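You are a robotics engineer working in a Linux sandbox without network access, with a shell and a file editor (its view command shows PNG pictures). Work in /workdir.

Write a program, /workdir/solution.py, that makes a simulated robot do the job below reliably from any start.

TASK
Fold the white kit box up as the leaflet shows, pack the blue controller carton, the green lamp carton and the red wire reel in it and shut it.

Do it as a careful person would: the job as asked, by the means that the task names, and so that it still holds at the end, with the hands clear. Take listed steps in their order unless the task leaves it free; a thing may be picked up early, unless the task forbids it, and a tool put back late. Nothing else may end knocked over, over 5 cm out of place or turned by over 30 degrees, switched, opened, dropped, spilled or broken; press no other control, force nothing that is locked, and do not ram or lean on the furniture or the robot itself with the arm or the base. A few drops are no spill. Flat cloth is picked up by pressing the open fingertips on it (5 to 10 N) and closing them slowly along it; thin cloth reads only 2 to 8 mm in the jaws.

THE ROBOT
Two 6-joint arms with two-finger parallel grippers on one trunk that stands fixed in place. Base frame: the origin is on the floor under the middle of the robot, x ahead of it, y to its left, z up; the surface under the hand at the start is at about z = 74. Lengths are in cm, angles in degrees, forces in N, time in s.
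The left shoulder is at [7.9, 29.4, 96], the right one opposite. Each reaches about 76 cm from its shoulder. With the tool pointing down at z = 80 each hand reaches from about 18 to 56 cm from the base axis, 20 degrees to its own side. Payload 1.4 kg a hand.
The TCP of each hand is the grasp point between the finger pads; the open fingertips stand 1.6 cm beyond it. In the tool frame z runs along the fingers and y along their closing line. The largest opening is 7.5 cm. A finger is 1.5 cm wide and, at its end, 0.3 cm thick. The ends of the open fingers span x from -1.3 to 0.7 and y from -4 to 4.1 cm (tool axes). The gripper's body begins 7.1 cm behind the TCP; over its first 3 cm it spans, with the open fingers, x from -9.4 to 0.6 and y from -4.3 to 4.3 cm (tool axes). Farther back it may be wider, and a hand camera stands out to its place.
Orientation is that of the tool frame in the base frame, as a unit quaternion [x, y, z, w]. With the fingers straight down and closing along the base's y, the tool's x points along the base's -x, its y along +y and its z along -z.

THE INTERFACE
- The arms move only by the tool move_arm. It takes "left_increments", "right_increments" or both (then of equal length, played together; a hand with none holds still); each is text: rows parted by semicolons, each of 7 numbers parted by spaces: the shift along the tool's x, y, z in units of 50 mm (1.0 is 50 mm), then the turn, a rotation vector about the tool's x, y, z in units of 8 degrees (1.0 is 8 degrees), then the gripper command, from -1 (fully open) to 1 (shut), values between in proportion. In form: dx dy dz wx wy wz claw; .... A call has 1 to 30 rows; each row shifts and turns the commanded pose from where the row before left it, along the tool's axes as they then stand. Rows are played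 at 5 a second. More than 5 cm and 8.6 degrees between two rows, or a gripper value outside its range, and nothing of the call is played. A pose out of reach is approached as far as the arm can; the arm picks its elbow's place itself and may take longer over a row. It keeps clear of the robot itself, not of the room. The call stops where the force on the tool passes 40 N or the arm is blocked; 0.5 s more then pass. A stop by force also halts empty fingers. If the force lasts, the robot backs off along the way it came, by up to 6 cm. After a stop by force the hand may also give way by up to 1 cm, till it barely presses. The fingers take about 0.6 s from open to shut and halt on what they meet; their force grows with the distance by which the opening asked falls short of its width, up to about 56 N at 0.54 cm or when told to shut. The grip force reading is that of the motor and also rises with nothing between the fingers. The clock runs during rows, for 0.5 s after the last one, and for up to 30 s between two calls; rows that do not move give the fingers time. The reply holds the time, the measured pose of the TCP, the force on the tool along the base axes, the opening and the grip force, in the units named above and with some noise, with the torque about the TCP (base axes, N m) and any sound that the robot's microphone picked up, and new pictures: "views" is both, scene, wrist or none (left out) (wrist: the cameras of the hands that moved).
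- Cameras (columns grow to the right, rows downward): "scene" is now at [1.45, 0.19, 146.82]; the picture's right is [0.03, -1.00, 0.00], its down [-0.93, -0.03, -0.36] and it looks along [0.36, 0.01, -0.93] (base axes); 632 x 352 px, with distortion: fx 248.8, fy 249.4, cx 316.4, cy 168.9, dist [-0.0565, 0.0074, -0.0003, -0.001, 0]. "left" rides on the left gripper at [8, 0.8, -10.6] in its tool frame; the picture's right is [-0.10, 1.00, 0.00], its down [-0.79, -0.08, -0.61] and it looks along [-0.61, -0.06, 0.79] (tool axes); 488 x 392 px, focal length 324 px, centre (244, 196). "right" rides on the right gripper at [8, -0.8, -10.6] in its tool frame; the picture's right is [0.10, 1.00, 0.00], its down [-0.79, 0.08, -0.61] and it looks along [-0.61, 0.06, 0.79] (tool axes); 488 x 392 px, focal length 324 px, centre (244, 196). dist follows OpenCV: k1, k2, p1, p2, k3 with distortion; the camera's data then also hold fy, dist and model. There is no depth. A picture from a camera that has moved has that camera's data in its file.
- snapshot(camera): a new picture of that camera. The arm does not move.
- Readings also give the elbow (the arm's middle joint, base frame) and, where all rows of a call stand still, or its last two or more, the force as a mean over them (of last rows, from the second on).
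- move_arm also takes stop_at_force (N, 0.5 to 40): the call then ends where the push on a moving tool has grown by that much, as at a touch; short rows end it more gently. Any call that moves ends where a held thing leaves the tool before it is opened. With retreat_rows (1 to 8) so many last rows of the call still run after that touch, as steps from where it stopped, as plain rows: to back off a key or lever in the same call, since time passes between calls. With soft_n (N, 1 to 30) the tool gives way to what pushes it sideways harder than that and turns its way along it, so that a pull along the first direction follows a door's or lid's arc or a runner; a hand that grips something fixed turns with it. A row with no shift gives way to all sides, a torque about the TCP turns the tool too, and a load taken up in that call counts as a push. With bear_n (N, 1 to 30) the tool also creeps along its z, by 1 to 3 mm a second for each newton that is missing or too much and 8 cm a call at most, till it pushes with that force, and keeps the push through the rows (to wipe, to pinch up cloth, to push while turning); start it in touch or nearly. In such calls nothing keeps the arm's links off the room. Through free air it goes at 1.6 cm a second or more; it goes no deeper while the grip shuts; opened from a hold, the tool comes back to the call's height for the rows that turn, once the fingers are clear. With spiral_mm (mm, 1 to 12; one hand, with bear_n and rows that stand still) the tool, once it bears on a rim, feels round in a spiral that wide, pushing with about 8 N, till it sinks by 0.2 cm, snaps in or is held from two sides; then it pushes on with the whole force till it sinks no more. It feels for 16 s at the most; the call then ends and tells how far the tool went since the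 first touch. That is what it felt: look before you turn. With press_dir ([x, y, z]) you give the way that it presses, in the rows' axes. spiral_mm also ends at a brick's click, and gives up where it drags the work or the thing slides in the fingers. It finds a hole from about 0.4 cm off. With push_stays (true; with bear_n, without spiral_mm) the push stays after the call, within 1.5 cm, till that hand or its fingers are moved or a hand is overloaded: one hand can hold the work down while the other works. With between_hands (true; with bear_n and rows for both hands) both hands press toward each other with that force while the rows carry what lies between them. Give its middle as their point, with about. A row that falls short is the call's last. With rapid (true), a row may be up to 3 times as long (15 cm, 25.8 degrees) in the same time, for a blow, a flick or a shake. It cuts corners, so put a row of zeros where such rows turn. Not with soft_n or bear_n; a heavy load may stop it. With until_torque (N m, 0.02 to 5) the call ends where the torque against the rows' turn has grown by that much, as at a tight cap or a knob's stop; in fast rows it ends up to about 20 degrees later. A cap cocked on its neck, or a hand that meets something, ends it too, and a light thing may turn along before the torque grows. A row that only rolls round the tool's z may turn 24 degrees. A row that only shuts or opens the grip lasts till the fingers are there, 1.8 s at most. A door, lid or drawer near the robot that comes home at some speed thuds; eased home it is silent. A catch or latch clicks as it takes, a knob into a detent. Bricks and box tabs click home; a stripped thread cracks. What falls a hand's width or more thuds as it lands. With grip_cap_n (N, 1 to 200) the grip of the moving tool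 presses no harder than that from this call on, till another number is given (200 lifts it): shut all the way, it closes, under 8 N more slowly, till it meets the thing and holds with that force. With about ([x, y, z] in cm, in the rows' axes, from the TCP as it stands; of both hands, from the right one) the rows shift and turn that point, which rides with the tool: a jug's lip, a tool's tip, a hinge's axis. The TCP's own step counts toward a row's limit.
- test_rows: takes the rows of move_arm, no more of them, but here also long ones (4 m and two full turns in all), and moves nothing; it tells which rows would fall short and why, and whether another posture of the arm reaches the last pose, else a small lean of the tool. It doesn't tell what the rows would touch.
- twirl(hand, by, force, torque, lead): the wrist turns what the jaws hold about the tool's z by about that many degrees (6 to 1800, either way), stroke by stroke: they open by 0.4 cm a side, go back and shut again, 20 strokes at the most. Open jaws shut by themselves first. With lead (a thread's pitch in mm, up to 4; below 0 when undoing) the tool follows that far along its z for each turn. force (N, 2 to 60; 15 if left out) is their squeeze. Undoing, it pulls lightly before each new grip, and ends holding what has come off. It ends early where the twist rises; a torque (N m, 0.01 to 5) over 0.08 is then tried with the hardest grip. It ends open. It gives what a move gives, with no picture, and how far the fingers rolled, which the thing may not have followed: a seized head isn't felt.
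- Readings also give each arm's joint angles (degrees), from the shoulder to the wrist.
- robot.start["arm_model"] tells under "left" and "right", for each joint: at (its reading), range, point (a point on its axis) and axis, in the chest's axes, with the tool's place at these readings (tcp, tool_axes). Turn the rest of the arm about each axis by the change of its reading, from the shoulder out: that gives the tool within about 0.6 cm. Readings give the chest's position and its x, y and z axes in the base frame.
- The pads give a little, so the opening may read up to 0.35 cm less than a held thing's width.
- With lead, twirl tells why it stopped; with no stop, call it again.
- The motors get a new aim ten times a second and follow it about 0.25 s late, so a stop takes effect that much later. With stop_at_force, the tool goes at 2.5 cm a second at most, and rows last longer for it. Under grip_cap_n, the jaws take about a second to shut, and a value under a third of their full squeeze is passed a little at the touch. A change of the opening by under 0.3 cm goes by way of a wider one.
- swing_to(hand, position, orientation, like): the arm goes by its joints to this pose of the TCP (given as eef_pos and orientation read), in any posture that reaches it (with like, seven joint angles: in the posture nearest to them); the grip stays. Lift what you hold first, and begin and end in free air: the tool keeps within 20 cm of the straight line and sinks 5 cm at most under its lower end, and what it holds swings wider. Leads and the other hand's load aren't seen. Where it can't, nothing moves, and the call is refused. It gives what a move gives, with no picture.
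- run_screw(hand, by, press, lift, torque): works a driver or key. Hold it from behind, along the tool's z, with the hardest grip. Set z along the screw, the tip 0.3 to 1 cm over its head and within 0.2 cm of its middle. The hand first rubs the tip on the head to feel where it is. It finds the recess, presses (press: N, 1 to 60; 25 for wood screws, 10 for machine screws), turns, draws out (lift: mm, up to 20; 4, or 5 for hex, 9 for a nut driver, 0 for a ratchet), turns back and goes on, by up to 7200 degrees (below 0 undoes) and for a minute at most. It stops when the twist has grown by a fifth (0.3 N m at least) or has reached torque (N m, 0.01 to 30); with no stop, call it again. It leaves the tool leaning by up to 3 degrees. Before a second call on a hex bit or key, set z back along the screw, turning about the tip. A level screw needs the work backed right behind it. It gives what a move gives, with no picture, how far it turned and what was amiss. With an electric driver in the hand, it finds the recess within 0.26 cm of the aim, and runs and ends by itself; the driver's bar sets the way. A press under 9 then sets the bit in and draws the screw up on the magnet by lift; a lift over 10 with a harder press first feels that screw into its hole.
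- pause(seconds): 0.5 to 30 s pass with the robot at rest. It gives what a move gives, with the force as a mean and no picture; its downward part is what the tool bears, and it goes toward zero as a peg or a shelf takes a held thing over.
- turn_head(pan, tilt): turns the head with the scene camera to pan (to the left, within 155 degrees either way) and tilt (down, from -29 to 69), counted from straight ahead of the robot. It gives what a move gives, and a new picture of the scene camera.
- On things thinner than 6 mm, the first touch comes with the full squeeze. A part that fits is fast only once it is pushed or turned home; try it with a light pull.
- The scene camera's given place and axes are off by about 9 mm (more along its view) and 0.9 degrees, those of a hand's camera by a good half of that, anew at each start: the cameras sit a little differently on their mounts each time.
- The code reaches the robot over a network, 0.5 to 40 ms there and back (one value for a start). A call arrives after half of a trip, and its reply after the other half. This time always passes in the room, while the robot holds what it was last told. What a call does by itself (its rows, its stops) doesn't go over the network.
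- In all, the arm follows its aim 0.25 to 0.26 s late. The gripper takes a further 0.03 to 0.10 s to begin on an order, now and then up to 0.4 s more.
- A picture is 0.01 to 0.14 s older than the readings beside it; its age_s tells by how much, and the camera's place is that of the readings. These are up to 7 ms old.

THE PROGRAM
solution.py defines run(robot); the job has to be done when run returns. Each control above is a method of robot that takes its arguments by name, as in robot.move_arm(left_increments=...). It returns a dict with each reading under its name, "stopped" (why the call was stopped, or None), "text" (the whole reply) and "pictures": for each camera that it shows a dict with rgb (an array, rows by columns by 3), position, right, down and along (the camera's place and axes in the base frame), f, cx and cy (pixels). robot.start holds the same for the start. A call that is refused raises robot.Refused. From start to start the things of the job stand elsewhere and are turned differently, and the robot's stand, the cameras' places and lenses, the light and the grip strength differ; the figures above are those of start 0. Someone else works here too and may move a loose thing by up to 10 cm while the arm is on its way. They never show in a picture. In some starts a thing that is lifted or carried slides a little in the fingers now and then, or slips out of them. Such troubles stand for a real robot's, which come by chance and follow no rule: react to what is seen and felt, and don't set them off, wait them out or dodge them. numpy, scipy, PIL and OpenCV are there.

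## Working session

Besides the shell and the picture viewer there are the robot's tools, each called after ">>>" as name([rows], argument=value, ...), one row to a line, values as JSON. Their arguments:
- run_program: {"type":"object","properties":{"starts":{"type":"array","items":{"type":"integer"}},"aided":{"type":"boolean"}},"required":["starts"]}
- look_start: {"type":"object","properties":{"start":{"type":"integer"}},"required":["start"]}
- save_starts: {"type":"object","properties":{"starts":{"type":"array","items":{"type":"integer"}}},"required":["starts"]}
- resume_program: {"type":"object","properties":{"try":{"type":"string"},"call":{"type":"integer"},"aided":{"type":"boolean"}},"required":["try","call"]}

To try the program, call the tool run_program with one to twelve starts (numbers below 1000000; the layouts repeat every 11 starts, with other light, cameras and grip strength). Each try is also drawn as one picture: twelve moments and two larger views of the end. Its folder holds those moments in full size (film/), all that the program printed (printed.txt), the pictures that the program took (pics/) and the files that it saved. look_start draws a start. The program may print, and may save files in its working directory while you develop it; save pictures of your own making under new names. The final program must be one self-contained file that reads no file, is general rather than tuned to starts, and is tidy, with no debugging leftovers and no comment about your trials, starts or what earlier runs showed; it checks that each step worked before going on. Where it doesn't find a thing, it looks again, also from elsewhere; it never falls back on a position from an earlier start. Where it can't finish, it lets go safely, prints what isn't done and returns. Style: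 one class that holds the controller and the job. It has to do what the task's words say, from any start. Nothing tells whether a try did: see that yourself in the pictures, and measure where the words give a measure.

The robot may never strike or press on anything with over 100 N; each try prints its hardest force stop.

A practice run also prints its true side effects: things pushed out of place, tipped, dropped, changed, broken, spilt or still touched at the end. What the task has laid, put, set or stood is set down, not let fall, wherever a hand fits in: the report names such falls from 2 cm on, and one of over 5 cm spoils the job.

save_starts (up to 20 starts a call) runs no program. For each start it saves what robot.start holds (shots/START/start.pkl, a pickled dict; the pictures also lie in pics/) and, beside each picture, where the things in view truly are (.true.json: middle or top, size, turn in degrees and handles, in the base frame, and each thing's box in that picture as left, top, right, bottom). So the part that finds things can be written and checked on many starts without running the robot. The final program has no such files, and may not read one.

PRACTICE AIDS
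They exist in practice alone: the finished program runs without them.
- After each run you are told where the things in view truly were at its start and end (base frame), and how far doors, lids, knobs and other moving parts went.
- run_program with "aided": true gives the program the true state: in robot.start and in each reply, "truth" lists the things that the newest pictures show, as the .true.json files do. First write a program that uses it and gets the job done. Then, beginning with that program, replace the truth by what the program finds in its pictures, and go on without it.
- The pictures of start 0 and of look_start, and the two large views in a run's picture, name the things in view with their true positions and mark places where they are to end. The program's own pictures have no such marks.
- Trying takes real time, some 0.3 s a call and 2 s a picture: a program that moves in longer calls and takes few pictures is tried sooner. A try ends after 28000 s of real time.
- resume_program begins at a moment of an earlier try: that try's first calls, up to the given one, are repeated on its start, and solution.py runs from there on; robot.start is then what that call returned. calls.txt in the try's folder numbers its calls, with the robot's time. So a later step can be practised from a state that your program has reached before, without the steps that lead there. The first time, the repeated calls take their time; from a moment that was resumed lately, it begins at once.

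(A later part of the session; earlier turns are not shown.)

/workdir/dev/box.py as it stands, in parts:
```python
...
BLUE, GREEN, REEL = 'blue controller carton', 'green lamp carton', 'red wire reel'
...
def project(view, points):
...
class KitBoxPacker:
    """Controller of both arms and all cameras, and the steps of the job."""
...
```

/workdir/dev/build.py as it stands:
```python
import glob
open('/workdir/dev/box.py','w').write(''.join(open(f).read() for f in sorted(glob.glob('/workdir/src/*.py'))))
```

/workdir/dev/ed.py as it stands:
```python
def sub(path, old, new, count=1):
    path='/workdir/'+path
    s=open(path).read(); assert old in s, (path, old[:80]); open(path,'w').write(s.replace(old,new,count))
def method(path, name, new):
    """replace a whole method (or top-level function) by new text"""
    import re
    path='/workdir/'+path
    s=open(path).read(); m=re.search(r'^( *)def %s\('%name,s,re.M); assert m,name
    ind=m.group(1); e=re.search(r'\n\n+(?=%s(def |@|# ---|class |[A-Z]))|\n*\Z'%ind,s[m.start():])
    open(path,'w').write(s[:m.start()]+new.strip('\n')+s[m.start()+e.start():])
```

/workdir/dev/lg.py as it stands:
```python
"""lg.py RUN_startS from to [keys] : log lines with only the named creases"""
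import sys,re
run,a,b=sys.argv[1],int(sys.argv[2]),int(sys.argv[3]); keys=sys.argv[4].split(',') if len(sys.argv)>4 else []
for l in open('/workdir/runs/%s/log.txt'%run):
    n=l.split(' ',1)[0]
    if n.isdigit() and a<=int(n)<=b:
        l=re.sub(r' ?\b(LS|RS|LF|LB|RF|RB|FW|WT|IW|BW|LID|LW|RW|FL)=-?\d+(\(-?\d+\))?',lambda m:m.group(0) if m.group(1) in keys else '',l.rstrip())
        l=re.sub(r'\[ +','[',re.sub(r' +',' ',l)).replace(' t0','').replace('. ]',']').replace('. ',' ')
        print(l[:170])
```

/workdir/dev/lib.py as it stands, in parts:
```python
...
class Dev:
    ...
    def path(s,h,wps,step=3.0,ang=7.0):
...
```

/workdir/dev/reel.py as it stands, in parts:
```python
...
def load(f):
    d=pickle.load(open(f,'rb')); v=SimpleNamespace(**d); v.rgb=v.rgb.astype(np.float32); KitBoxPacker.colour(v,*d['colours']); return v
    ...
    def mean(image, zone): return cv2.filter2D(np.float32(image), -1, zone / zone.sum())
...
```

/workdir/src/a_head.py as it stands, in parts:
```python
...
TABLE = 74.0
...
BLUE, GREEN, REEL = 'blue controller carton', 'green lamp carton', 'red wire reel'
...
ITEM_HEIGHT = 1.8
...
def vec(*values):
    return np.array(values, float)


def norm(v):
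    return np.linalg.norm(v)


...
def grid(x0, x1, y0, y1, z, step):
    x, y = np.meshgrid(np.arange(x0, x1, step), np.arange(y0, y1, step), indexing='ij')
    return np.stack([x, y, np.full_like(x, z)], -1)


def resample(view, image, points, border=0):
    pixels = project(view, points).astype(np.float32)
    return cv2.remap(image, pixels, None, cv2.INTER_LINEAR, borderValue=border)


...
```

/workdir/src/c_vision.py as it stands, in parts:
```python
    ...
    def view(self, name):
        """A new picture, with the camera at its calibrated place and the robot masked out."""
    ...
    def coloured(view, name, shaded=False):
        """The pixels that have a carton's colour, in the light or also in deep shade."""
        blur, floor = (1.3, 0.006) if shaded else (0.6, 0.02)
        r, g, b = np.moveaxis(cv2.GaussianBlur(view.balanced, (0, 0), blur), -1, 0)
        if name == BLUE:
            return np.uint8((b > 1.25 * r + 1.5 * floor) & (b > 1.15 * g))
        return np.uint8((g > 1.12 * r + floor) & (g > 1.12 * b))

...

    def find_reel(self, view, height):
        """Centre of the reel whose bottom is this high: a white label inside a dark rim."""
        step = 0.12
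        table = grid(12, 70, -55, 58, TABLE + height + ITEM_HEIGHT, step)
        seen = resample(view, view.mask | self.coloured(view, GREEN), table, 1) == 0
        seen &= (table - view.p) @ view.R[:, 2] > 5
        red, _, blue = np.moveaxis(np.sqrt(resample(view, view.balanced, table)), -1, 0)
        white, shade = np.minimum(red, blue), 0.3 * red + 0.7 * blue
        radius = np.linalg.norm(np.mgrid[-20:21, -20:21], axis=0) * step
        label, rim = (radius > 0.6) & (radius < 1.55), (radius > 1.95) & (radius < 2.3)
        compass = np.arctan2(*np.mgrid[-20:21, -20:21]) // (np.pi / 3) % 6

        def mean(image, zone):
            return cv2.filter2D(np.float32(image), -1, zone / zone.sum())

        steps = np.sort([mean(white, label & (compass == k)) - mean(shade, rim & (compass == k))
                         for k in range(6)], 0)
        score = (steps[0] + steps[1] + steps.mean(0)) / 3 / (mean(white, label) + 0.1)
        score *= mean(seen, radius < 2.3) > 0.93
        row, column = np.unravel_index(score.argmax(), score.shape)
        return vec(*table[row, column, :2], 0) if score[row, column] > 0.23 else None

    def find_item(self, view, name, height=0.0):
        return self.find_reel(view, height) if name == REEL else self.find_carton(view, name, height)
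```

```bash
cd /workdir; cat src/d_items.py src/g_pack.py src/y_job.py
```

```text
    def locate(self, *names):
        """Find these items with the head and the hands, if need be from other places."""
        missing = set(names)
        for station in (None, (27, 38, 0), (27, 24, 90), (42, 22, 0), (27, 26, -90)):
            if station:
                x, y, roll = station
                self.travel({hand: (vec(x, y * SIDE[hand], TABLE + 17), tool(level(180 + roll * SIDE[hand])), OPEN)
                             for hand in HANDS})
            for camera in ('scene', 'right', 'left'):
                view = self.view(camera) if missing else None
                for name in sorted(missing):
                    place = self.find_item(view, name)
                    if place is not None:
                        self.items[name] = place
                        missing.remove(name)
            if not missing:
                return self.retire(*HANDS) if station else None
        raise Trouble('not found: ' + ', '.join(sorted(missing)))

    # ---------------------------------------------------------------- carrying the items

    def obstacles(self, name):
        """Points on the box's edges and on the upper edges of all items but this one."""
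        points = [edge_points(panel_frames(self.box, self.bend), np.arange(len(EDGE_POINT)))]
        circle = np.array([level(angle) for angle in range(0, 360, 9)])
        for other, (x, y, yaw) in self.items.items():
            if other != name:
                rim = circle if other == REEL else circle / abs(circle).max(1, keepdims=True)
                points.append((rim * vec(*ITEMS[other], 0) / 2) @ turn(Z, yaw).T + (x, y, TABLE + ITEM_HEIGHT))
        return np.vstack(points)

    def room_for_fingers(self, name, p, R, opening):
        """Whether the fingers can come down to this pose at an item without meeting anything else."""
        x, y, z = ((self.obstacles(name) - p) @ R).T
        return not ((z < -0.4) & (z - 0.8 < x) & (x < 1.1) & (abs(y) < opening / 2 + 0.5 - 0.18 * z)).any()

    def room_for_item(self, name, place):
        """Whether an item can lie at this place, on the table and clear of walls and other items."""
        x, y, z = ((self.obstacles(name) - (*place[:2], TABLE)) @ turn(Z, place[2])).T
        now = self.items[name]
        return (place[0] > min(self.table_edge + 1, now[0]) and abs(place[1]) < max(40, abs(now[1]) + 0.1)
                and not ((z > 1) & (abs(x) < ITEMS[name][0] / 2) & (abs(y) < ITEMS[name][1] / 2)).any())

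    def ground(self, place):
        """The point under an item: on the table, or on the card if it lies on the box."""
        p = vec(*place[:2], TABLE)
        depth, _ = cast(panel_frames(self.box, self.bend), p + Z, -Z[None])
        return p + CARD * Z * (depth[0] < 1)

    def grasps(self, name, place):
        """The hands and axes that can take an item across its width, the most upright first."""
        p, yaw = self.ground(place) + 0.45 * Z, place[2]
        for lean in (0, 8, -8, 16, -16):
            for hand in sorted(HANDS, key=lambda hand: -SIDE[hand] * p[1]):
                inward = unit((self.arm[hand].point[0] - p) * [1, 1, 0])
                ways = [inward, -X, Y, -Y] if name == REEL else [level(yaw), -level(yaw)]
                for camera in sorted(ways, key=lambda way: -way @ inward):
                    R = tool(camera, camera, lean)
                    if (self.room_for_fingers(name, p, R, ITEMS[name][1] + 1.2)
                            and self.reachable(hand, [(p + z * Z, R) for z in (4.5, 0, 7.5)]) == 3):
                        yield hand, R

    def draw_in(self, name):
        """Press on an item that cannot be grasped where it lies, and slide it to where it can."""
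        place = self.items[name]
        top = self.ground(place) + ITEM_HEIGHT * Z
        hand = 'left' if top[1] > 0 else 'right'
        for length, angle in product((3, 4, 5, 7, 10), sorted(range(-180, 180, 30), key=abs)):
            way = level(angle) * (1 if top[0] < 35 else -1)
            room = [self.room_for_item(name, place + k * way) for k in range(1, length + 2)]
            if not (room == sorted(room) and all(room[-3:])  # it may begin on top of something
                    and all(any(self.grasps(name, place + k * way)) for k in (length - 1.5, length))):
                continue
            for ahead, lean, camera in product((0, 1.2), (15, 30, 0), (-X, -Y * SIDE[hand], Y * SIDE[hand])):
                p, R = top + ahead * way, tool(camera, way, lean)
                if (self.reachable(hand, [(p + 6 * Z, R), (p, R), (p + length * way, R)]) == 3
                        and all(self.room_for_fingers(name, p + k * way + Z / 4, R, 0) for k in range(length + 1))):
                    self.travel({hand: (p + 3 * Z, R, 0)}, height=8, grip_cap_n=200)
                    push = -self.press(hand, p, R, 7) * Z
                    self.go(hand, *[self.pushing(hand, p + k * way, R, push) for k in np.arange(length) + 1.5])
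                    self.go(hand, (p + length * way + Z, R), step=0.3)
                    return self.retire(hand)
        raise Trouble(f'the {name} is out of reach')

    def pick(self, name, choose):
        """Take an item. `choose` turns the possible grasps into a hand, its axes and a plan."""
        hand = None
        for _ in range(5):
            before, last = self.items[name], hand
            choice = choose(self.grasps(name, before))
            hand = choice and choice[0]
            if last not in (None, hand):
                self.retire(last)
            if choice is None:
                self.draw_in(name)
                self.locate(name)
                continue
            hand, R, plan = choice
            self.travel({hand: (vec(*before[:2], TABLE + 6.5), R, OPEN)}, height=8, grip_cap_n=200)
            seen = self.find_item(self.view(hand), name)
            if seen is None:
                self.retire(hand)
                self.locate(name)
                continue
            self.items[name] = seen
            twist = wrap(2 * (seen[2] - before[2])) / 2
            if norm((seen - before)[:2]) < 1.2 and abs(twist) < 8:
                break
        else:
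            raise Trouble(f'the {name} cannot be taken')
        p, R = self.ground(seen) + 0.45 * Z, turn(Z, twist) @ R
        above = p + 2.3 * Z
        if not self.room_for_fingers(name, p, R, OPEN + 1):
            above = p + 5.8 * Z
            self.grip(hand, ITEMS[name][1] + 1.2)
        self.go(hand, (p + self.settle(hand, above, R), R), stop_at_force=14)
        self.grip(hand, 0, 14)
        if abs(self.width(hand) + 0.1 - ITEMS[name][1]) > 0.45:
            raise Trouble(f'the {name} is not between the fingers')
        self.carrying = hand, p, R
        return hand, plan

    def release(self, hand, p, R):
        """Set a held item down with the fingertips at p, let go of it and rise."""
        self.move({hand: [(p, R)]}, step=1, stop_at_force=12)
        p, R = self.aim(hand)
        if p[2] > TABLE + 1.6:
            raise Trouble('something is in the way of the item')
        self.carrying = None
        self.grip(hand, min(OPEN, self.width(hand) + 0.9))
        self.go(hand, (p - 2.5 * R[:, 2], R), (p - 2.5 * R[:, 2] + 5 * Z, R), step=2)

    def parking_place(self, name, grasps):
        """A grasp, and a free place for the item beside the working area with the tool's axes there."""
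        obstacles = self.obstacles(name)
        for hand, R in grasps:
            axes = turn(Z, 180 - heading(R[:, 0])) @ R
            for y, x in product((38, 40.5), np.arange(max(self.table_edge + 7, 29), 52)):
                p = vec(x, y * SIDE[hand], TABLE + 0.55)
                if (np.linalg.norm(obstacles - p, axis=1).min() > 5.8
                        and self.reachable(hand, [(p, axes), (p + 10.5 * Z, axes)]) == 2):
                    return hand, R, (p, axes)
        return None

    def park(self, name):
        hand, (p, R) = self.pick(name, lambda grasps: self.parking_place(name, grasps))
        line, obstacles = np.linspace(self.items[name][:2], p[:2], 20), self.obstacles(name)
        passed = np.linalg.norm(obstacles[:, None, :2] - line, axis=2).min(1) < 7
        height = obstacles[passed, 2].max(initial=TABLE + CARD) - TABLE + 1.5
        self.travel({hand: (vec(*p[:2], TABLE + height), R, 0)}, height=height)
        self.release(hand, p, R)
        self.retire(hand)

    def clear_table(self):
        """Put aside all items that lie where the box is to be worked on, or half hidden by the stand."""
        for _ in range(len(self.loose) + 3):
            self.locate(*self.loose)
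            near = [name for name in self.loose if abs(self.items[name][1]) < 34 or self.items[name][0] < 23]
            if not near:
                return
            self.park(max(near, key=lambda name: abs(self.items[name][1])))
        raise Trouble('the table cannot be cleared')

    # ---------------------------------------------------------------- moving the box

    def slide(self, spots, to):
        """Press on the flat blank at these spots and draw it toward the pose `to`."""
        axes = {hand: tool(-X, SIDE[hand] * Y, 12) for hand in spots}
        self.travel({hand: (spots[hand] + 2 * Z, axes[hand], 0) for hand in spots}, height=7, grip_cap_n=200)
        asked = {hand: self.press(hand, spots[hand], axes[hand], 9) for hand in spots}
        origin, change = self.at(0, 0, 0), to - self.box
        change += (14 * np.sign(change[2]) * Z if len(spots) > 1 else 1.5 * unit(change))  # the arms give
        paths = {hand: [] for hand in spots}
        for part in np.linspace(0, 1, int(norm(change[:2]) + abs(change[2]) / 5) + 3):
            for hand, spot in spots.items():
                p = origin + part * vec(*change[:2], 0) + turn(Z, part * change[2]) @ (spot - origin)
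                paths[hand].append(self.pushing(hand, p, axes[hand], -asked[hand] * Z))
        self.move(paths, wait=1)
        self.move({hand: [(vec(*self.aim(hand)[0][:2], TABLE + 1.3), axes[hand])] for hand in spots}, step=0.3)
        self.box = to
        self.retire(*spots)

    def facing_away(self):
        return vec(max(min(36, self.leaflet - 32), self.table_edge + 6), 0, -90)

    def line_up(self, goal):
        """Slide the flat blank one stroke toward a pose: with one hand to shift it, with two to turn it."""
        shift, spin = (goal - self.box)[:2], wrap(goal[2] - self.box[2])
        middle = self.at(0, 0, CARD)
        if norm(shift) > 6 or abs(spin) < 5:
            hand = 'left' if middle[1] > 0 else 'right'
            spot = middle + 4 * unit((self.arm[hand].point[0] - middle) * [1, 1, 0])
            self.slide({hand: spot}, vec(*goal[:2], self.box[2]))
        else:
            spin = spin / np.ceil(abs(spin) / 46)
            self.slide({hand: middle + 10.5 * SIDE[hand] * level(90 - spin / 2) for hand in HANDS},
                       vec(*goal[:2], self.box[2] + spin))
        self.look(moved=2)


    # ---------------------------------------------------------------- the lid's panels and the packing

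    def fold_flap(self):
        self.station(LID_TO_RIGHT, 3)
        self.fold_up('right', 'flap')

    def fold_wing(self, side):
        self.station(LID_TO_ROBOT, 1.4)
        self.fold_up(OTHER[side], side + ' wing')

    def packing_pose(self, name, hand, R):
        """The pose in which a hand that has taken an item with the axes R sets it down in the box."""
        x, y = PLACES[name]
        camera = self.way({BLUE: -SIDE[hand] * Y, GREEN: X, REEL: self.reel_end * Y}[name])
        return self.at(x, 0.25 + self.reel_end * y, CARD + 0.5), turn(Z, heading(camera) - heading(R[:, 0])) @ R

    def packing_grasp(self, name, grasps):
        for hand, R in grasps:
            p, axes = self.packing_pose(name, hand, R)
            if self.reachable(hand, [(p + 7 * Z, axes), (p, axes)]) == 2:
                return hand, R, R
        return None

    def inside(self, name, place):
        """Whether an item lies on the box's floor, clear of where the wings and the flap go."""
        x, y, _ = (vec(*place[:2], TABLE) - self.at(0, 0, 0)) @ turn(Z, self.box[2])
        half = vec(*ITEMS[name]) / 2
        reach = half if name == REEL else abs(turn(Z, place[2] - self.box[2])[:2, :2]) @ half
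        return abs(x) + reach[0] < 8.0 and abs(y - 0.4) + reach[1] < 5.8

    def pack(self, name):
        self.station(PACKING)
        self.locate(*self.loose)
        self.reel_end = self.reel_end or -np.sign(self.items[REEL][1])
        hand, taken = self.pick(name, lambda grasps: self.packing_grasp(name, grasps))
        p, R = self.packing_pose(name, hand, taken)
        self.travel({hand: (vec(*p[:2], TABLE + 6.9), R, 0)}, height=6.9)
        self.check_place(hand)
        view, tip = self.view(hand), self.pose(hand)[0]
        cv2.circle(view.mask, project(view, tip).astype(int).tolist(), 130, 0, -1)  # also look at the fingertips
        seen = self.find_item(view, name, tip[2] - TABLE - 0.45)
        if seen is None or norm(seen[:2] - tip[:2]) > 2.5:
            raise Trouble(f'the {name} has shifted in the fingers')
        p, R = self.packing_pose(name, hand, taken)
        along = level(heading(R[:, 0]))
        p -= along * (along[:2] @ (seen[:2] - tip[:2]))
        self.release(hand, p + self.settle(hand, p + 6.1 * Z, R), R)
        seen = self.find_item(self.view(hand), name, CARD)
        self.retire(hand)
        if seen is None:
            seen = self.find_item(self.view('scene'), name, CARD)
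        if seen is None or not self.inside(name, seen):
            raise Trouble(f'the {name} does not lie in its place in the box')
        self.items[name] = seen
        self.loose.remove(name)
    # ---------------------------------------------------------------- the job

    def prepare(self):
        self.persist(self.survey)
        self.persist(self.calibrate)
        self.persist(self.clear_table)
        self.persist(self.station, self.facing_away())
        self.persist(self.calibrate)

    def steps(self):
        return [('make room', self.prepare),
                ('fold the left side', lambda: self.persist(self.fold_side, 'left')),
                ('fold the right side', lambda: self.persist(self.fold_side, 'right')),
                ('fold the front ears', lambda: self.persist(self.fold_ears, 'front')),
                ('fold the back ears', lambda: self.persist(self.fold_ears, 'back')),
                ('fold the double front wall', lambda: self.persist(self.fold_front)),
                ('fold the flap', lambda: self.persist(self.fold_flap)),
                ('fold the right wing', lambda: self.persist(self.fold_wing, 'right')),
                ('fold the left wing', lambda: self.persist(self.fold_wing, 'left')),
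                *[(f'pack the {name}', lambda name=name: self.persist(self.pack, name)) for name in ITEMS],
                ('shut the lid', lambda: self.persist(self.shut_lid))]

    def work(self):
        steps = self.steps()
        for done, (_, step) in enumerate(steps):
            self.working = {}
            try:
                step()
            except Trouble as trouble:
                print(f'Stopped: {trouble}. Not done: ' + '; '.join(text for text, _ in steps[done:]) + '.')
                return
        print('The kit box is folded, packed and shut.')
```

```bash
cd /workdir; cat src/h_lid.py; python3 dev/lg.py 089_start95 885 935 BW | grep -v hardest | cut -c1-220
```

```text
    # ---------------------------------------------------------------- the lid

    def lift_lid(self, hand):
        """Lift the lid by a wing, which breaks the back wall's crease, and let it sink back."""
        hinge, out = self.at(0, 6.65, CARD / 2), self.way(Y)

        def wing(angle):
            inward = turn(raised(out, angle), -8)  # so that the wing is left leaning in, not out
            p = hinge + self.way(8.2 * X) + 11.5 * raised(out, angle) + inward @ (1.7 * raised(out, angle + 90))
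            return p, inward @ tool(out)

        p, R = wing(self.bend['back wall'])
        self.travel({hand: (p - 4.5 * R[:, 2], R, 3.5)}, height=9)
        self.go(hand, (p + self.settle(hand, p - 3.3 * R[:, 2], R), R), stop_at_force=12)
        self.working['back wall'] = 0, 97
        self.grip(hand, 0, 12)
        self.go(hand, *[wing(angle) for angle in np.linspace(self.bend['back wall'], 58, 8)],
                step=1.2, holding=True)
        self.call('pause', seconds=1.5)
        self.bend['back wall'] = 20
        self.go(hand, *[wing(angle) for angle in np.linspace(58, 24, 4)], step=1.2)
        self.grip(hand, 3)
        p, R = wing(24)
        self.go(hand, (p - 4.5 * R[:, 2], R), (self.at(6, 24, 16), tool(out + self.way(X), out, 20)))
        self.look(hand)

    def on_lid(self, angle, push=0.0):
        """The pose and the force of the open hand, one fingertip on the lid that stands at this angle.

        The other fingertip comes down well behind the back wall, and from 144 degrees on it backs
        that wall against a push on the flap.
        """
        out = self.way(Y)
        normal, lean = raised(out, angle + 90), min(44, 188 - angle)
        radius = np.interp(angle, [100, 112, 122, 134, 144, 182], [7.5, 5.8, 4.9, 5.6, 6.7, 7.3])
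        tip = (self.at(0, 6.65, CARD / 2) + 5.1 * raised(out, min(angle, 90)) + radius * raised(out, angle)
               - 0.2 * normal)
        force = (19 / 7 if angle > 90 else 19 / 12) * normal
        force -= max(0, push + force @ out) * out
        return tip + OPEN / 2 * raised(out, -lean), tool(self.way(X), out, lean), force

    def on_flap(self, angle, bend):
        """The pose and the force of a fingertip that keeps the flap bent, clear of the front wall."""
        out = self.way(Y)
        corner = self.at(0, 6.65, 5.25) + 12.25 * raised(out, angle)
        radius, normal = min(3.0, corner[2] - TABLE - 6.4), raised(out, angle + bend + 90)
        p = corner + radius * raised(out, angle + bend) - 0.35 * normal
        return p, tool(self.way(X), -out, 35), 0.1 * max(0, bend - 58) * normal

    def swing_lid(self, hand):
        """Get under the lid, stand the back wall up and bring the lid over the box."""
        hinge, out = self.at(0, 6.65, CARD / 2), self.way(Y)
        R = tool(self.way(X), out, 42)

        def flank(angle, width=0):
            p = hinge + 17.15 * raised(out, angle) + 4 * R[:, 2] - (0.96 + width / 2) * raised(out, 138)
            return p, R, width

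        self.travel({hand: (self.at(0, 30, 12), R, 0)}, height=16, grip_cap_n=200)
        p = flank(18)[0]
        self.go(hand, (p + 5 * out, R), (p, R), step=2)
        self.bend.update({'back wall': 51, 'lid': 50})
        self.go(hand, *[flank(angle) for angle in (30, 40, 50, 58)],
                *[flank(58, width) for width in np.linspace(1, OPEN, 7)], step=1.2)
        self.lead[hand] = np.zeros(3)
        self.follow(hand, *[self.on_lid(angle) for angle in (70, 80, 90, 100, 112)])
        for angle in (122, 134, 143):
            self.steer({hand: self.on_lid(angle)}, 0.6, limit=15)

    def tuck(self, hand, pusher):
        """Bend the flap in with one hand, so that it passes inside the front wall as the lid comes down."""
        out = self.way(Y)
        p, R, _ = self.on_flap(148, 15)
        held, axes = self.pose(hand)
        self.go(hand, (held + 0.7 * Z, axes), (self.at(0, -11, 8), R), (self.at(0, -11, 13), R), step=1)
        self.lead[hand] = self.settle(hand, p, R)
        for angle, bend in ((148, 50), (148, 65), (148, 80), (148, 92), (149, 102), (152, 105), (156, 105),
                            (160, 104), (163, 102), (166, 98)):
            goal, give = self.on_flap(angle, bend), np.interp(angle, [156, 163], [0, 4])
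            self.steer({hand: goal, pusher: self.on_lid(angle + give, goal[2] @ out)}, 0.5, limit=15)
        self.go(hand, (self.pose(hand)[0] - 2 * out + 0.5 * Z, R), (self.at(0, -14, 11), R), step=1)

    def press_lid(self, hand):
        for angle in (174, 180, 185):
            self.steer({hand: self.on_lid(angle)}, 0.6, limit=17)
        self.call('pause', seconds=3)
        p, R = self.aim(hand)
        self.go(hand, (p + 0.5 * self.way(Y) + 5 * Z, R), step=1)

    def lid_angle(self):
        """The lid's angle from lying open, by a new look; once swung over, it is shut or sprung back."""
        if self.bend['back wall'] > 35:
            view, (x, y, _) = self.view('scene'), self.box
            around = grid(x - 9, x + 12, y - 14, y + 14, TABLE + ITEM_HEIGHT, 0.5)
            blue = resample(view, self.coloured(view, BLUE), around).sum() * 0.5 ** 2
            if blue < 0.55 * np.prod(ITEMS[BLUE]):  # the lid hides the carton
                self.bend.update({'back wall': 88, 'lid': 94, 'flap': 86})
            else:
                guesses = [{**self.bend, 'back wall': wall, 'lid': lid, 'flap': 62}
                           for wall, lid in ((0, 0), (20, 0), (49, 5), (49, 22), (49, 38), (49, 55))]
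                self.bend = max(guesses, key=lambda bend: self.search_box(view, range(-12, 13, 3), bend)[0])
            self.working = {'back wall': (0, 97), 'lid': (0, 100)}
        self.look()
        return self.bend['back wall'] + self.bend['lid']

    def shut_lid(self):
        hand, holder = 'right', 'left'
        angle = self.lid_angle()
        if angle < 160:
            self.station(PACKING, 4)
            if self.bend['back wall'] < 12:
                self.hold(holder, (PLACES[BLUE][0] + 0.8, 2, CARD + ITEM_HEIGHT), 18, 25)
                self.lift_lid(hand)
                self.lift_off(holder)
            if self.bend['back wall'] < 8:
                raise Trouble('the lid has not come up')
            self.hold(holder, (0, -6.3, 5.4), 26, 32, 4 * self.way(Y))
            self.swing_lid(hand)
            self.tuck(holder, hand)
        else:
            p, R, _ = self.on_lid(angle - 5)
            self.travel({hand: (p + 1.6 * self.way(Y), R, OPEN)}, height=12)
        self.press_lid(hand)
        self.retire(*HANDS)
        self.call('pause', seconds=10)
        if self.lid_angle() < 175:
            raise Trouble('the lid does not stay shut')
885 pack/release r[2.9 -2.6 7.8] F[0 -1 -2] w4.6 B36.2,1.6,178
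887 item gree r [32.7 4 178] err [-0.5 0.2 0]
888 retire/travel B36.2,1.6,178
889 MARK 11 pack the green lamp carton clock 1402.1 real 1561
890 look 0.91 box [35.8 1.7 -181.7] err [-0.4 0.1 0.3]
891 item red s [28.9 -37.8 0] err [-0.2 0.4 0]
892 pick/travel r[5.8 39.9 6.6] F[0 0 2] w7.5 B36.2,1.6,178
894 item red r [29 -38.3 0] err [-0.1 -0.1 0]
895 pick/settle r[5.6 40.2 2.8] F[1 0 2] w7.5 B36.2,1.6,178
896 pack/pick r[5.6 40.2 0.7] F[0 0 1] w7.5 B36.2,1.6,178
897 pick/grip r[5.7 40.1 0.5] F[0 0 0] w4.7 B36.2,1.6,178
898 ! stopped in row 16 (right hand): the held thing left the tool; the commanded pose is now the measured one
898 pack/travel r[-1.6 15.3 7.4] F[-3 -1 -1] w3.0 B36.2,1.6,178
898 TROUBLE a hand was stopped on its way: stopped in row 16 (right hand): the held thing left the tool; the commanded pose is now the measured one ['pack', 'travel']
898 <lambda> r[-1.6 15.3 7.4] F[-3 -1 -1] w3.0 B36.2,1.6,178
899 back_off/withdraw r[-1.8 15.2 7.6] F[0 -1 -2] w1.8 B36.2,1.6,178
900 back_off/withdraw r[-1.7 15.3 7.6] F[-4 -1 0] w4.5 B36.2,1.6,178
901 back_off/withdraw B36.2,1.6,178
902 retire/travel B36.2,1.6,178
903 travel/anchor B36.2,1.6,178
904 look 0.89 box [35.8 1.7 -181.7] err [-0.4 0.1 0.3]
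905 item red s None
907 item red r None
909 item red l None
910 locate/travel B36.2,1.6,178
911 travel/anchor B36.2,1.6,178
912 item red s None
914 item red r None
916 item red l None
917 locate/travel B36.2,1.6,178
918 item red s None
920 item red r None
922 item red l None
923 locate/travel B36.2,1.6,178
924 item red s None
926 item red r None
928 item red l None
929 locate/travel B36.2,1.6,178
930 item red s None
932 item red r None
934 item red l None
934 TROUBLE not found: red wire reel ['pack', 'locate']
934 <lambda> B36.2,1.6,178
935 retire/travel B36.2,1.6,178
```

```bash
cd /workdir; cat src/b_motion.py
```

```text
class KitBoxPacker:
    """Controller of both arms and all cameras, and the steps of the job."""

    def __init__(self, robot):
        self.robot = robot
        self.read = dict(robot.start)
        self.nominal = {hand: self.read_arm(hand) for hand in HANDS}
        self.arm = dict(self.nominal)
        self.head = np.zeros(6)
        self.q, self.sent, self.adrift = {}, {}, set()
        for hand in HANDS:
            self.resync(hand)
        self.jaws = {hand: OPEN for hand in HANDS}
        self.lead = {hand: np.zeros(3) for hand in HANDS}
        self.heard = ''
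        self.colours, self.tips, self.sightings = {}, {}, []
        self.box = None
        self.bend = {name: 0.0 for name in CREASES}
        self.working = {}  # the creases being worked on, each with the range of its bend
        self.items, self.loose = {}, set(ITEMS)
        self.carrying = self.reel_end = None
        self.table_edge = self.leaflet = None

    # ---------------------------------------------------------------- the arms

    def read_arm(self, hand):
        model, chest = self.read['arm_model'][hand], vec(*self.read['chest position'])
        axes = Rotation.from_matrix(np.array(model['tool_axes']).T).as_matrix()
        low, high = np.array(model['range'])[JOINTS].T
        (p, R), camera = self.reading(hand), camera_of(self.read['pictures'][hand])
        return SimpleNamespace(
            at=np.array(model['at'])[JOINTS], low=low + 1, high=high - 1,
            point=np.array(model['point'])[JOINTS] + chest,
            axis=np.array([unit(model['axis'][j]) for j in JOINTS]),
            tip=model['tcp'] + chest + TIP * axes[:, 2], axes=axes,
            eye=(camera.p - p) @ R, eye_axes=R.T @ camera.R)

    def call(self, control, **arguments):
        try:
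            reply = getattr(self.robot, control)(**arguments)
        except self.robot.Refused as refusal:
            raise Trouble(f'{control} was refused: {refusal}') from refusal
        self.read.update(reply)
        self.heard += ''.join(row for row in reply['text'].split('\n') if row.startswith('heard'))
        return reply

    def reading(self, hand):
        R = Rotation.from_quat(self.read[hand + '_orientation']).as_matrix()
        return self.read[hand + '_eef_pos'] + TIP * R[:, 2], R

    def joints(self, hand):
        return np.array(self.read[hand + '_joint angles'])[JOINTS]

    def force(self, hand):
        return vec(*self.read[hand + '_ft_force'])

    def width(self, hand):
        return self.read[hand + '_width']

    def pose(self, hand):
        """Where the hand really is."""
        return forward(self.arm[hand], self.joints(hand))[:2]

    def aim(self, hand):
        """Where the hand has been told to be."""
        return forward(self.arm[hand], self.q[hand])[:2]

    def resync(self, hand):
        """Count further rows from where the hand is, as the robot does after a stop."""
        self.q[hand], self.sent[hand] = self.joints(hand), self.reading(hand)
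        self.adrift.add(hand)

    def anchor(self, hand):
        """Name the pose outright: after a stop, the robot may count from a slightly different one."""
        p, R = self.sent[hand]
        with suppress(Trouble):
            reply = self.call('swing_to', hand=hand, position=list(p - TIP * R[:, 2]),
                              orientation=list(Rotation.from_matrix(R).as_quat()),
                              like=self.read[hand + '_joint angles'])
            (self.resync if reply['stopped'] else self.adrift.remove)(hand)

    def solve(self, hand, p, R):
        """Joint angles for a pose, with the elbow up, or None."""
        azimuth = heading(p - self.arm[hand].point[0])
        roll = SIDE[hand] * wrap(heading(R[:, 0]) - azimuth - 180)
        if abs(roll) > 135:
            return None
        return inverse(self.arm[hand], p, R, vec(-SIDE[hand] * azimuth, 40, 80, 45, 90, roll))

    def nearest(self, hand, p, R, q):
        """Joint angles near q for a pose; at the end of the wrist's range, the tool may lean a little."""
        for slack in (0.3, 3):
            found = inverse(self.arm[hand], p, R, q, slack)
            if found is not None:
                return found
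        raise Trouble(f'the {hand} hand cannot reach {p.round(1)}')

    def reachable(self, hand, poses):
        """How many of these poses the hand can take one after the other, clear of the stand."""
        corners = np.array([(x, way * (OPEN / 2 + y), z) for way in (1, -1) for x, y, z in
                            ((0.6, 0.3, 0), (0.6, 2.6, -8.7), (-9.4, 2.6, -8.7), (7.5, 0, -12))])
        q = None
        for count, (p, R, *_) in enumerate(poses):
            q = self.solve(hand, p, R) if q is None else inverse(self.arm[hand], p, R, q)
            if q is None or abs(q[5]) > 113:
                return count
            if p[0] < STAND + 14 and any(tip[0] + (corners @ axes[0]).min() < STAND for tip, axes in
                                         ((p, R), forward(self.nominal[hand], q)[:2])):
                return count
        return len(poses)

    def plan(self, hand, path, step=3.5, angle=7.5, after=None):
        """Joint angles and jaw openings, row by row, through poses (p, R) or (p, R, opening)."""
        q, jaws = after or (self.q[hand], self.jaws[hand])
        (p, R), plan = forward(self.arm[hand], q)[:2], []
        for to, axes, *opening in path:
            if opening and abs(opening[0] - jaws) > 0.33:  # a smaller change would go by a wider opening
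                jaws = opening[0]
            swing = to_rotvec(R.T @ axes)
            count = int(max(1, np.ceil(norm(to - p) / step), np.ceil(norm(swing) / angle)))
            for part in np.arange(1, count + 1) / count:
                q = self.nearest(hand, p + (to - p) * part, R @ from_rotvec(swing * part), q)
                plan.append((q, jaws))
            p, R = to, axes
        return plan

    def play(self, plans, wait=0, holding=False, **options):
        """Send the planned rows. Tells whether all of them were played.

        Where a panel springs out of the fingers, the hands carry on unless they are to be holding it.
        """
        count = max(map(len, plans.values())) + wait
        for first in range(0, count, 30):
            reply = self.call('move_arm', **options, **{
                hand + '_increments': ';'.join(self.row(hand, *plan[min(index, len(plan) - 1)])
                                               for index in range(first, min(first + 30, count)))
                for hand, plan in plans.items()})
            if reply['stopped'] or 'out of reach' in reply['text']:
                meant = {hand: plans.get(hand, [(self.q[hand], self.jaws[hand])]) for hand in HANDS}
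                for hand in HANDS if reply['stopped'] else plans:
                    self.resync(hand)
                slip = re.search(r'row (\d+).*left the tool', reply['stopped'] or '')
                if not slip or holding or self.carrying:
                    self.carrying = None if slip else self.carrying
                    return False
                rest = {hand: plan[first + int(slip[1]) - 1:] or plan[-1:] for hand, plan in meant.items()}
                return (self.move({hand: [(*forward(self.arm[hand], plan[0][0])[:2], plan[0][1])]
                                   for hand, plan in rest.items()}, step=1.5, angle=5)
                        and self.play({hand: rest[hand] for hand in plans}, wait, **options))
        return True

    def row(self, hand, q, opening):
        """The text of the row that takes a hand on to these joint angles."""
        (p, R), (to, axes) = self.sent[hand], forward(self.nominal[hand], q)[:2]
        self.q[hand], self.jaws[hand], self.sent[hand] = q, opening, (to, axes)
        shift = (to - TIP * axes[:, 2] - p + TIP * R[:, 2]) @ R
        claw = np.clip(1 - 2 * opening / OPEN, -1, 1)
        return ' '.join(f'{value:.5f}' for value in (*shift / 5, *to_rotvec(R.T @ axes) / 8, claw))

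    def move(self, paths, step=3.5, angle=7.5, **options):
        plans = {hand: self.plan(hand, path, step, angle) for hand, path in paths.items()}
        return self.play(plans, **options)

    def go(self, hand, *path, **options):
        """Take one hand through these poses; a stop on the way is trouble."""
        if not self.move({hand: path}, **options):
            raise Trouble(f'the {hand} hand was stopped: {self.read["stopped"] or "out of reach"}')

    def grip(self, hand, opening, force=200):
        self.go(hand, (*self.aim(hand), opening), wait=1 if opening else 5, grip_cap_n=force)

    def settle(self, hand, p, R):
        """Go to a pose in free air, making up for friction. Returns what had to be added for that."""
        self.go(hand, (p, R), wait=1)
        miss = p - self.pose(hand)[0]
        fix = 0.8 * miss * min(1, 1 / norm(miss)) * (norm(miss) > 0.2)
        if fix.any():
            self.go(hand, (p + fix, R), wait=1)
        return fix

    def route(self, hand, p, R, opening, height):
        """Plan the way up to this height above the table, across by the joints, and down."""
        def above(point, x=0):
            return vec(max(x, point[0]), point[1], max(TABLE + height, point[2]))

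        start, axes = self.aim(hand)
        try:
            plan = self.plan(hand, [(above(start), axes), (above(start, STAND + 11), axes)])
        except Trouble:
            plan = self.plan(hand, [(above(start, STAND + 11), tool(axes[:, 0]))])
        first, last = plan[-1][0], self.solve(hand, above(p, STAND + 11), R)
        if last is None:
            raise Trouble(f'the {hand} hand cannot reach {above(p).round(1)}')
        poses = [forward(self.arm[hand], q)[:2] for q in np.linspace(first, last, 13)]
        pace = max(max(norm(b[0] - a[0]) / 4, norm(to_rotvec(a[1].T @ b[1])) / 7.5)
                   for a, b in zip(poses, poses[1:]))
        for q in np.linspace(first, last, int(12 * pace) + 2)[1:]:
            tip, axes = forward(self.arm[hand], q)[:2]
            lifted = inverse(self.arm[hand], above(tip), axes, q)
            plan.append((q if lifted is None else lifted, opening))
        return plan + self.plan(hand, [(above(p), R), (p, R)], after=plan[-1])

    def travel(self, goals, height=10, **options):
        """Take each hand to its goal (p, R, opening), over everything on the table."""
        plans = {hand: self.route(hand, *goal, height) for hand, goal in goals.items()}
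        self.lead.update({hand: np.zeros(3) for hand in goals})
        if not self.play(plans, wait=1, **options):
            raise Trouble(f'a hand was stopped on its way: {self.read["stopped"] or "out of reach"}')
        for hand in sorted(self.adrift & set(goals)):
            self.anchor(hand)

    def home(self, hand):
        return vec(32, 32 * SIDE[hand], TABLE + 17), tool(-X), self.jaws[hand]

    def retire(self, *hands):
        self.travel({hand: self.home(hand) for hand in hands}, grip_cap_n=200)

    def back_off(self):
        """Put back an item that is carried, let go of the box and take both hands aside."""
        with suppress(Trouble):
            self.put_back()
        for hand in sorted(HANDS, key=lambda hand: -self.pose(hand)[0][2]):
            with suppress(Trouble):
                self.withdraw(hand)
        for hand in 2 * sorted(HANDS, key=lambda hand: -SIDE[hand] * self.pose(hand)[0][1]):
            if norm(self.pose(hand)[0] - self.home(hand)[0]) > 2:
                with suppress(Trouble):
                    self.retire(hand)

    def put_back(self):
        if self.carrying:
            (hand, p, R), self.carrying = self.carrying, None
            if self.width(hand) > 3:
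                self.travel({hand: (p + 1.5 * Z, R, 0)}, height=7.5)
                self.release(hand, p, R)

    def withdraw(self, hand):
        """Let go of whatever a hand holds or presses, and draw the fingers back out of the box."""
        p, R = self.pose(hand)
        if p[2] < TABLE + 15:
            opening = min(OPEN, self.width(hand) + 1.5 * (self.width(hand) > self.jaws[hand] + 0.1))
            with suppress(Trouble):
                self.move({hand: [(p + 0.3 * Z, R)]}, step=1.5)
            self.move({hand: [(*self.aim(hand), opening)]}, wait=3)
            for length in (8, 5, 3):
                if self.reachable(hand, [(p - length * R[:, 2], R)]):
                    self.move({hand: [(p - length * R[:, 2], R)]}, step=1.5)
                    break

    def persist(self, action, *arguments, tries=7):
        """Do a step; after trouble, back off and begin it again with a new look."""
        for left in reversed(range(tries)):
            try:
                return action(*arguments)
            except Trouble:
                self.back_off()
                if not left:
                    raise

    def pushing(self, hand, p, R, force, contact=None):
        """The pose to ask for so that the soft arm, held back at (p, R), pushes with this force."""
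        q = self.nearest(hand, p, R, self.q[hand])
        _, _, *joints = forward(self.arm[hand], q)
        torques = jacobian(p if contact is None else contact, *joints)[:3].T @ force / 100
        return forward(self.arm[hand], q + np.degrees(torques / STIFFNESS))[:2]

    def press(self, hand, p, R, force, contact=None):
        """Press down on a surface at p. Returns the push that has to be asked for to get that."""
        self.go(hand, (p, R), step=0.7)
        asked = 0
        for _ in range(5):
            missing = force - self.force(hand)[2]
            if abs(missing) < 2.5:
                break
            asked += 0.7 * missing
            self.go(hand, self.pushing(hand, p, R, -asked * Z, contact), step=0.5)
            if self.pose(hand)[0][2] < p[2] - 1.3:
                raise Trouble(f'the {hand} hand finds nothing to press on')
        return asked
```

```bash
cd /workdir; python3 - <<'E'
import sys; sys.path.insert(0,'dev')
from ed import *
method('src/c_vision.py','find_reel','''    def find_reel(self, view, height):
        """Centre of the reel whose bottom is this high: a white label in a dark rim or, face down, a dark disc."""
        step = 0.12
        table = grid(12, 70, -55, 58, TABLE + height + ITEM_HEIGHT, step)
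        seen = resample(view, view.mask | self.coloured(view, GREEN), table, 1) == 0
        seen &= (table - view.p) @ view.R[:, 2] > 5
        red, green, blue = np.moveaxis(resample(view, view.balanced, table), -1, 0)
        offsets = np.mgrid[-24:25, -24:25] * step
        radius, bearing = np.linalg.norm(offsets, axis=0), np.arctan2(*offsets) / (2 * np.pi) % 1

        def sectors(image, inner, outer, count=1):
            """For each point, the means of the image over the sectors of a ring around it."""
            zones = [(inner < radius) & (radius < outer) & (bearing * count // 1 == k) for k in range(count)]
            return np.array([cv2.filter2D(np.float32(image), -1, zone / zone.sum()) for zone in zones])

        def face_up():
            label = sectors(np.sqrt(np.minimum(red, blue)), 0.6, 1.55, 6)
            steps = np.sort(label - sectors(0.3 * np.sqrt(red) + 0.7 * np.sqrt(blue), 1.95, 2.3, 6), 0)
            return (steps[0] + steps[1] + steps.mean(0)) / 3 / (label.mean(0) + 0.1)

        def face_down():
            light = np.log(0.03 + np.maximum(green, blue) + 4 * np.maximum(0, red - 1.4 * green))
            disc = np.maximum(sectors(light, -1, 1.9), sectors(light, 1.9, 2.3, 8))
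            return np.sort(sectors(light, 2.5, 2.8, 8) - disc, 0)[:4].clip(-1, 1).mean(0)

        for likeness, least in ((face_up, 0.23), (face_down, 0.2)):
            score = likeness() * (sectors(seen, -1, 2.3)[0] > 0.93)
            if score.max() > least:
                return vec(*table.reshape(-1, 3)[score.argmax(), :2], 0)
        return None
''')
sub('src/h_lid.py',"[100, 112, 122, 134, 144, 182], [7.5, 5.8, 4.9, 5.6, 6.7, 7.3]","[100, 112, 122, 134, 143, 148, 182], [7.5, 5.8, 4.9, 5.6, 6.1, 6.75, 7.3]")
E
python3 dev/build.py; cat dev/reel.py | head -30; grep -n "def resample" -A12 src/a_head.py; grep -n "balanced" src/c_vision.py
```

```text
"""offline check of the reel finder on all saved views in which it was asked for"""
import sys,glob,pickle,re
sys.path.insert(0,'/workdir/dev')
from box import *
from multiprocessing import Pool
def load(f):
    d=pickle.load(open(f,'rb')); v=SimpleNamespace(**d); v.rgb=v.rgb.astype(np.float32); KitBoxPacker.colour(v,*d['colours']); return v
def scores(view,height):
    step=0.12
    table = grid(12, 70, -55, 58, TABLE + height + ITEM_HEIGHT, step)
    seen = resample(view, view.mask | KitBoxPacker.coloured(view, GREEN), table, 1) == 0
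    seen &= (table - view.p) @ view.R[:, 2] > 5
    red, _, blue = np.moveaxis(np.sqrt(resample(view, view.balanced, table)), -1, 0)
    white, shade = np.minimum(red, blue), 0.3 * red + 0.7 * blue
    radius = np.linalg.norm(np.mgrid[-20:21, -20:21], axis=0) * step
    label, rim = (radius > 0.6) & (radius < 1.55), (radius > 1.95) & (radius < 2.3)
    compass = np.arctan2(*np.mgrid[-20:21, -20:21]) // (np.pi / 3) % 6
    def mean(image, zone): return cv2.filter2D(np.float32(image), -1, zone / zone.sum())
    steps = np.sort([mean(white, label & (compass == k)) - mean(shade, rim & (compass == k)) for k in range(6)], 0)
    score = (steps[0] + steps[1] + steps.mean(0)) / 3 / (mean(white, label) + 0.1)
    score *= mean(seen, radius < 2.3) > 0.93
    return table,score
def one(f):
    v=load(f); t=v.T.get(REEL)
    if not t: return None
    h=t['centre'][2]-0.9-TABLE
    if h>3: v.mask[:]=0
    table,score=scores(v,h)
    near=np.linalg.norm(table[...,:2]-t['centre'][:2],axis=-1)<2.0
    far=np.linalg.norm(table[...,:2]-t['centre'][:2],axis=-1)>2.5
210:def resample(view, image, points, border=0):
211-    pixels = project(view, points).astype(np.float32)
212-    return cv2.remap(image, pixels, None, cv2.INTER_LINEAR, borderValue=border)
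213-
214-
215-def rest_after(peak):
216-    """The angle that a crease springs back to."""
217-    return max(0.0, 0.667 * (peak - 17.7))
218-
219-
220-def blank_panels():
221-    """Each panel of the flat blank: parent, a point of its crease, its way out, its outline."""
222-    def whole(*half):
22:        view.balanced = view.rgb / card
77:        colours = resample(view, view.balanced, points)
328:        r, g, b = np.moveaxis(cv2.GaussianBlur(view.balanced, (0, 0), blur), -1, 0)
366:        red, green, blue = np.moveaxis(resample(view, view.balanced, table), -1, 0)
```

```bash
cd /workdir; cat > dev/reel3.py <<'E'
import sys; sys.path.insert(0,'/workdir/dev')
from reel import *
import time
K=KitBoxPacker.__new__(KitBoxPacker)
def one3(f):
    v=load(f); t=v.T.get(REEL)
    if not t: return None
    h=t['centre'][2]-0.9-TABLE
    if h>3: cv2.circle(v.mask, project(v, vec(*t['centre'])-0.45*Z).astype(int).tolist(), 130, 0, -1)
    t0=time.process_time(); p=K.find_reel(v,h)
    return f,v.name,h,None if p is None else norm(p[:2]-t['centre'][:2]),time.process_time()-t0
if __name__=='__main__':
    r=pickle.load(open('/workdir/tmp/reel.pkl','rb'))
    fs=[x[0] for x in r][::5]
    with Pool(2) as p: r=[x for x in p.map(one3,fs) if x]
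    print(len(r),'none',[(x[0][14:],x[1]) for x in r if x[3] is None],'far',[(x[0][14:],x[1],round(x[3],1)) for x in r if x[3] and x[3]>2], 'time',np.percentile([x[4] for x in r],[50,100]))
    for n in (905,907,909,912,914,916,918,920,924,926,930): print(one3('/workdir/runs/089_start95/v%04d.pkl'%n))
E
python3 dev/reel3.py
```

```text
242 none [('078_start36/v0335.pkl', 'scene'), ('078_start36/v0879.pkl', 'scene'), ('078_start37/v0081.pkl', 'left'), ('078_start37/v0302.pkl', 'scene'), ('078_start37/v0856.pkl', 'scene'), ('078_start40/v0051.pkl', 'scene'), ('078_start41/v0099.pkl', 'scene'), ('078_start41/v0629.pkl', 'scene'), ('078_start41/v0829.pkl', 'left'), ('078_start43/v0080.pkl', 'scene'), ('078_start43/v0782.pkl', 'scene'), ('078_start43/v0814.pkl', 'right'), ('078_start43/v0847.pkl', 'left'), ('078_start45/v0101.pkl', 'scene'), ('078_start45/v0789.pkl', 'scene'), ('078_start46/v0101.pkl', 'left'), ('078_start46/v0719.pkl', 'scene'), ('078_start46/v0874.pkl', 'right'), ('078_start46/v0907.pkl', 'left'), ('078_start47/v0094.pkl', 'scene'), ('078_start47/v0802.pkl', 'scene'), ('081_start48/v0102.pkl', 'scene'), ('081_start48/v0777.pkl', 'scene'), ('081_start52/v0123.pkl', 'scene'), ('081_start52/v0782.pkl', 'scene'), ('081_start52/v0825.pkl', 'right'), ('081_start52/v0858.pkl', 'left'), ('081_start54/v0055.pkl', 'left'), ('081_start54/v0794.pkl', 'scene'), ('081_start54/v0826.pkl', 'right'), ('081_start54/v0859.pkl', 'left'), ('081_start56/v0090.pkl', 'scene'), ('081_start56/v0866.pkl', 'scene'), ('081_start58/v0092.pkl', 'right'), ('081_start58/v0103.pkl', 'left'), ('081_start58/v0889.pkl', 'scene'), ('081_start59/v0081.pkl', 'right'), ('081_start59/v0092.pkl', 'left'), ('081_start59/v0782.pkl', 'scene'), ('081_start59/v0859.pkl', 'scene'), ('084_start62/v0053.pkl',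 'scene'), ('084_start63/v0115.pkl', 'scene'), ('084_start63/v0853.pkl', 'scene'), ('084_start63/v0939.pkl', 'scene'), ('084_start65/v0055.pkl', 'right'), ('084_start65/v0076.pkl', 'left'), ('084_start65/v0685.pkl', 'scene'), ('084_start65/v0836.pkl', 'right'), ('084_start65/v0869.pkl', 'left'), ('084_start67/v0090.pkl', 'right'), ('084_start67/v0107.pkl', 'scene'), ('084_start67/v0872.pkl', 'left'), ('084_start68/v0817.pkl', 'scene'), ('084_start69/v0090.pkl', 'scene'), ('084_start69/v0101.pkl', 'right'), ('084_start69/v0119.pkl', 'left'), ('084_start69/v0857.pkl', 'scene'), ('084_start70/v0106.pkl', 'scene'), ('084_start70/v0823.pkl', 'scene'), ('084_start70/v0855.pkl', 'right'), ('084_start70/v0888.pkl', 'left'), ('088_start74/v0079.pkl', 'scene'), ('088_start74/v0107.pkl', 'right'), ('088_start74/v0124.pkl', 'scene'), ('088_start74/v0788.pkl', 'scene'), ('088_start76/v0053.pkl', 'scene'), ('088_start76/v0075.pkl', 'right'), ('088_start76/v0086.pkl', 'left'), ('088_start76/v0801.pkl', 'scene'), ('088_start76/v0834.pkl', 'right'), ('088_start76/v0867.pkl', 'left'), ('088_start78/v0093.pkl', 'left'), ('088_start78/v0464.pkl', 'scene'), ('088_start78/v0985.pkl', 'scene'), ('088_start79/v0110.pkl', 'scene'), ('088_start79/v0808.pkl', 'scene'), ('088_start80/v0092.pkl', 'scene'), ('088_start80/v0814.pkl', 'scene'), ('088_start80/v0898.pkl', 'left'), ('088_start81/v0098.pkl', 'left'), ('088_start81/v0136.pkl', 'scene'), ('088_start81/v0776.pkl', 'scene'), ('088_start81/v0808.pkl', 'right'), ('088_start81/v0841.pkl', 'left')] far [] time [0.3623003  0.78346944]
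('/workdir/runs/089_start95/v0905.pkl', 'scene', 0.29999999999999716, np.float64(1.0139033484507873), 0.7317957509999999)
('/workdir/runs/089_start95/v0907.pkl', 'right', 0.29999999999999716, np.float64(1.5861904047125568), 0.723260555)
('/workdir/runs/089_start95/v0909.pkl', 'left', 0.29999999999999716, None, 0.7150423340000001)
('/workdir/runs/089_start95/v0912.pkl', 'scene', 0.29999999999999716, np.float64(1.0139033484507873), 0.7106288620000001)
('/workdir/runs/089_start95/v0914.pkl', 'right', 0.29999999999999716, np.float64(0.31112698372277015), 0.7207878949999995)
('/workdir/runs/089_start95/v0916.pkl', 'left', 0.29999999999999716, None, 0.7391360749999993)
('/workdir/runs/089_start95/v0918.pkl', 'scene', 0.29999999999999716, np.float64(1.0139033484507873), 0.7186918769999995)
('/workdir/runs/089_start95/v0920.pkl', 'right', 0.29999999999999716, None, 0.7454008380000001)
('/workdir/runs/089_start95/v0924.pkl', 'scene', 0.29999999999999716, np.float64(1.0647065323362692), 0.7405217840000002)
('/workdir/runs/089_start95/v0926.pkl', 'right', 0.29999999999999716, None, 0.78341584)
('/workdir/runs/089_start95/v0930.pkl', 'scene', 0.29999999999999716, np.float64(1.0139033484507873), 0.7775225740000007)
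```

```bash
cd /workdir; sed -n 30,50p dev/reel.py; python3 - <<'E'
import pickle
r=pickle.load(open('/workdir/tmp/reel.pkl','rb'))
d={x[0][14:]:x for x in r}
for k in ['078_start36/v0335.pkl','078_start36/v0879.pkl','078_start37/v0081.pkl','078_start41/v0829.pkl','081_start52/v0825.pkl','088_start81/v0841.pkl']: print(d[k])
E
```

```text
    far=np.linalg.norm(table[...,:2]-t['centre'][:2],axis=-1)>2.5
    k=np.unravel_index((score*far).argmax(),score.shape)
    return f,v.name,h,score[near].max(initial=0),score[k],table[k][:2].round(1),project(v,table[k]).round(0)
if __name__=='__main__':
    fs=[]
    for d in sorted(glob.glob('/workdir/runs/08[148]_*')+glob.glob('/workdir/runs/078_*')):
        fs+=[d+'/v%04d.pkl'%int(l.split()[0]) for l in open(d+'/log.txt') if ' item red ' in l]
    import os; fs=[f for f in fs if os.path.exists(f)]
    with Pool(4) as p: r=[x for x in p.map(one,fs) if x]
    pickle.dump(r,open('/workdir/tmp/reel.pkl','wb'))
    for tag,sel in (('held',lambda x:x[2]>3),('scene',lambda x:x[2]<=3 and x[1]=='scene'),('hand',lambda x:x[2]<=3 and x[1]!='scene')):
        q=[x for x in r if sel(x)]
        print(tag,len(q),'true',np.percentile([x[3] for x in q],[0,2,10,50]).round(2),'false',np.percentile([x[4] for x in q],[50,90,98,100]).round(2))
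        for x in sorted(q,key=lambda x:x[3]-x[4])[:8]: print('  ',x[0][14:],x[1],'%.1f %.2f %.2f'%x[2:5],x[5],x[6])
('/workdir/runs/078_start36/v0335.pkl', 'scene', 0.0, np.float32(0.053452425), np.float32(0.08941314), array([26.8, 38.8]), array([161., 226.]))
('/workdir/runs/078_start36/v0879.pkl', 'scene', 0.0, np.float32(-0.0), np.float32(0.038001087), array([17.2, -3.9]), array([335., 269.]))
('/workdir/runs/078_start37/v0081.pkl', 'left', 0.0, np.float32(0.0), np.float32(0.06773094), array([32.2, 13.9]), array([22., 86.]))
('/workdir/runs/078_start41/v0829.pkl', 'left', 0.0, np.float32(0.0), np.float32(0.11406734), array([70.,  6.]), array([ 99., 335.]))
('/workdir/runs/081_start52/v0825.pkl', 'right', 0.0, np.float32(-0.0), np.float32(0.07565947), array([ 30.2, -13.8]), array([464.,  67.]))
('/workdir/runs/088_start81/v0841.pkl', 'left', 0.0, np.float32(0.0), np.float32(0.06602377), array([44.5,  5.2]), array([ 17., 211.]))
```

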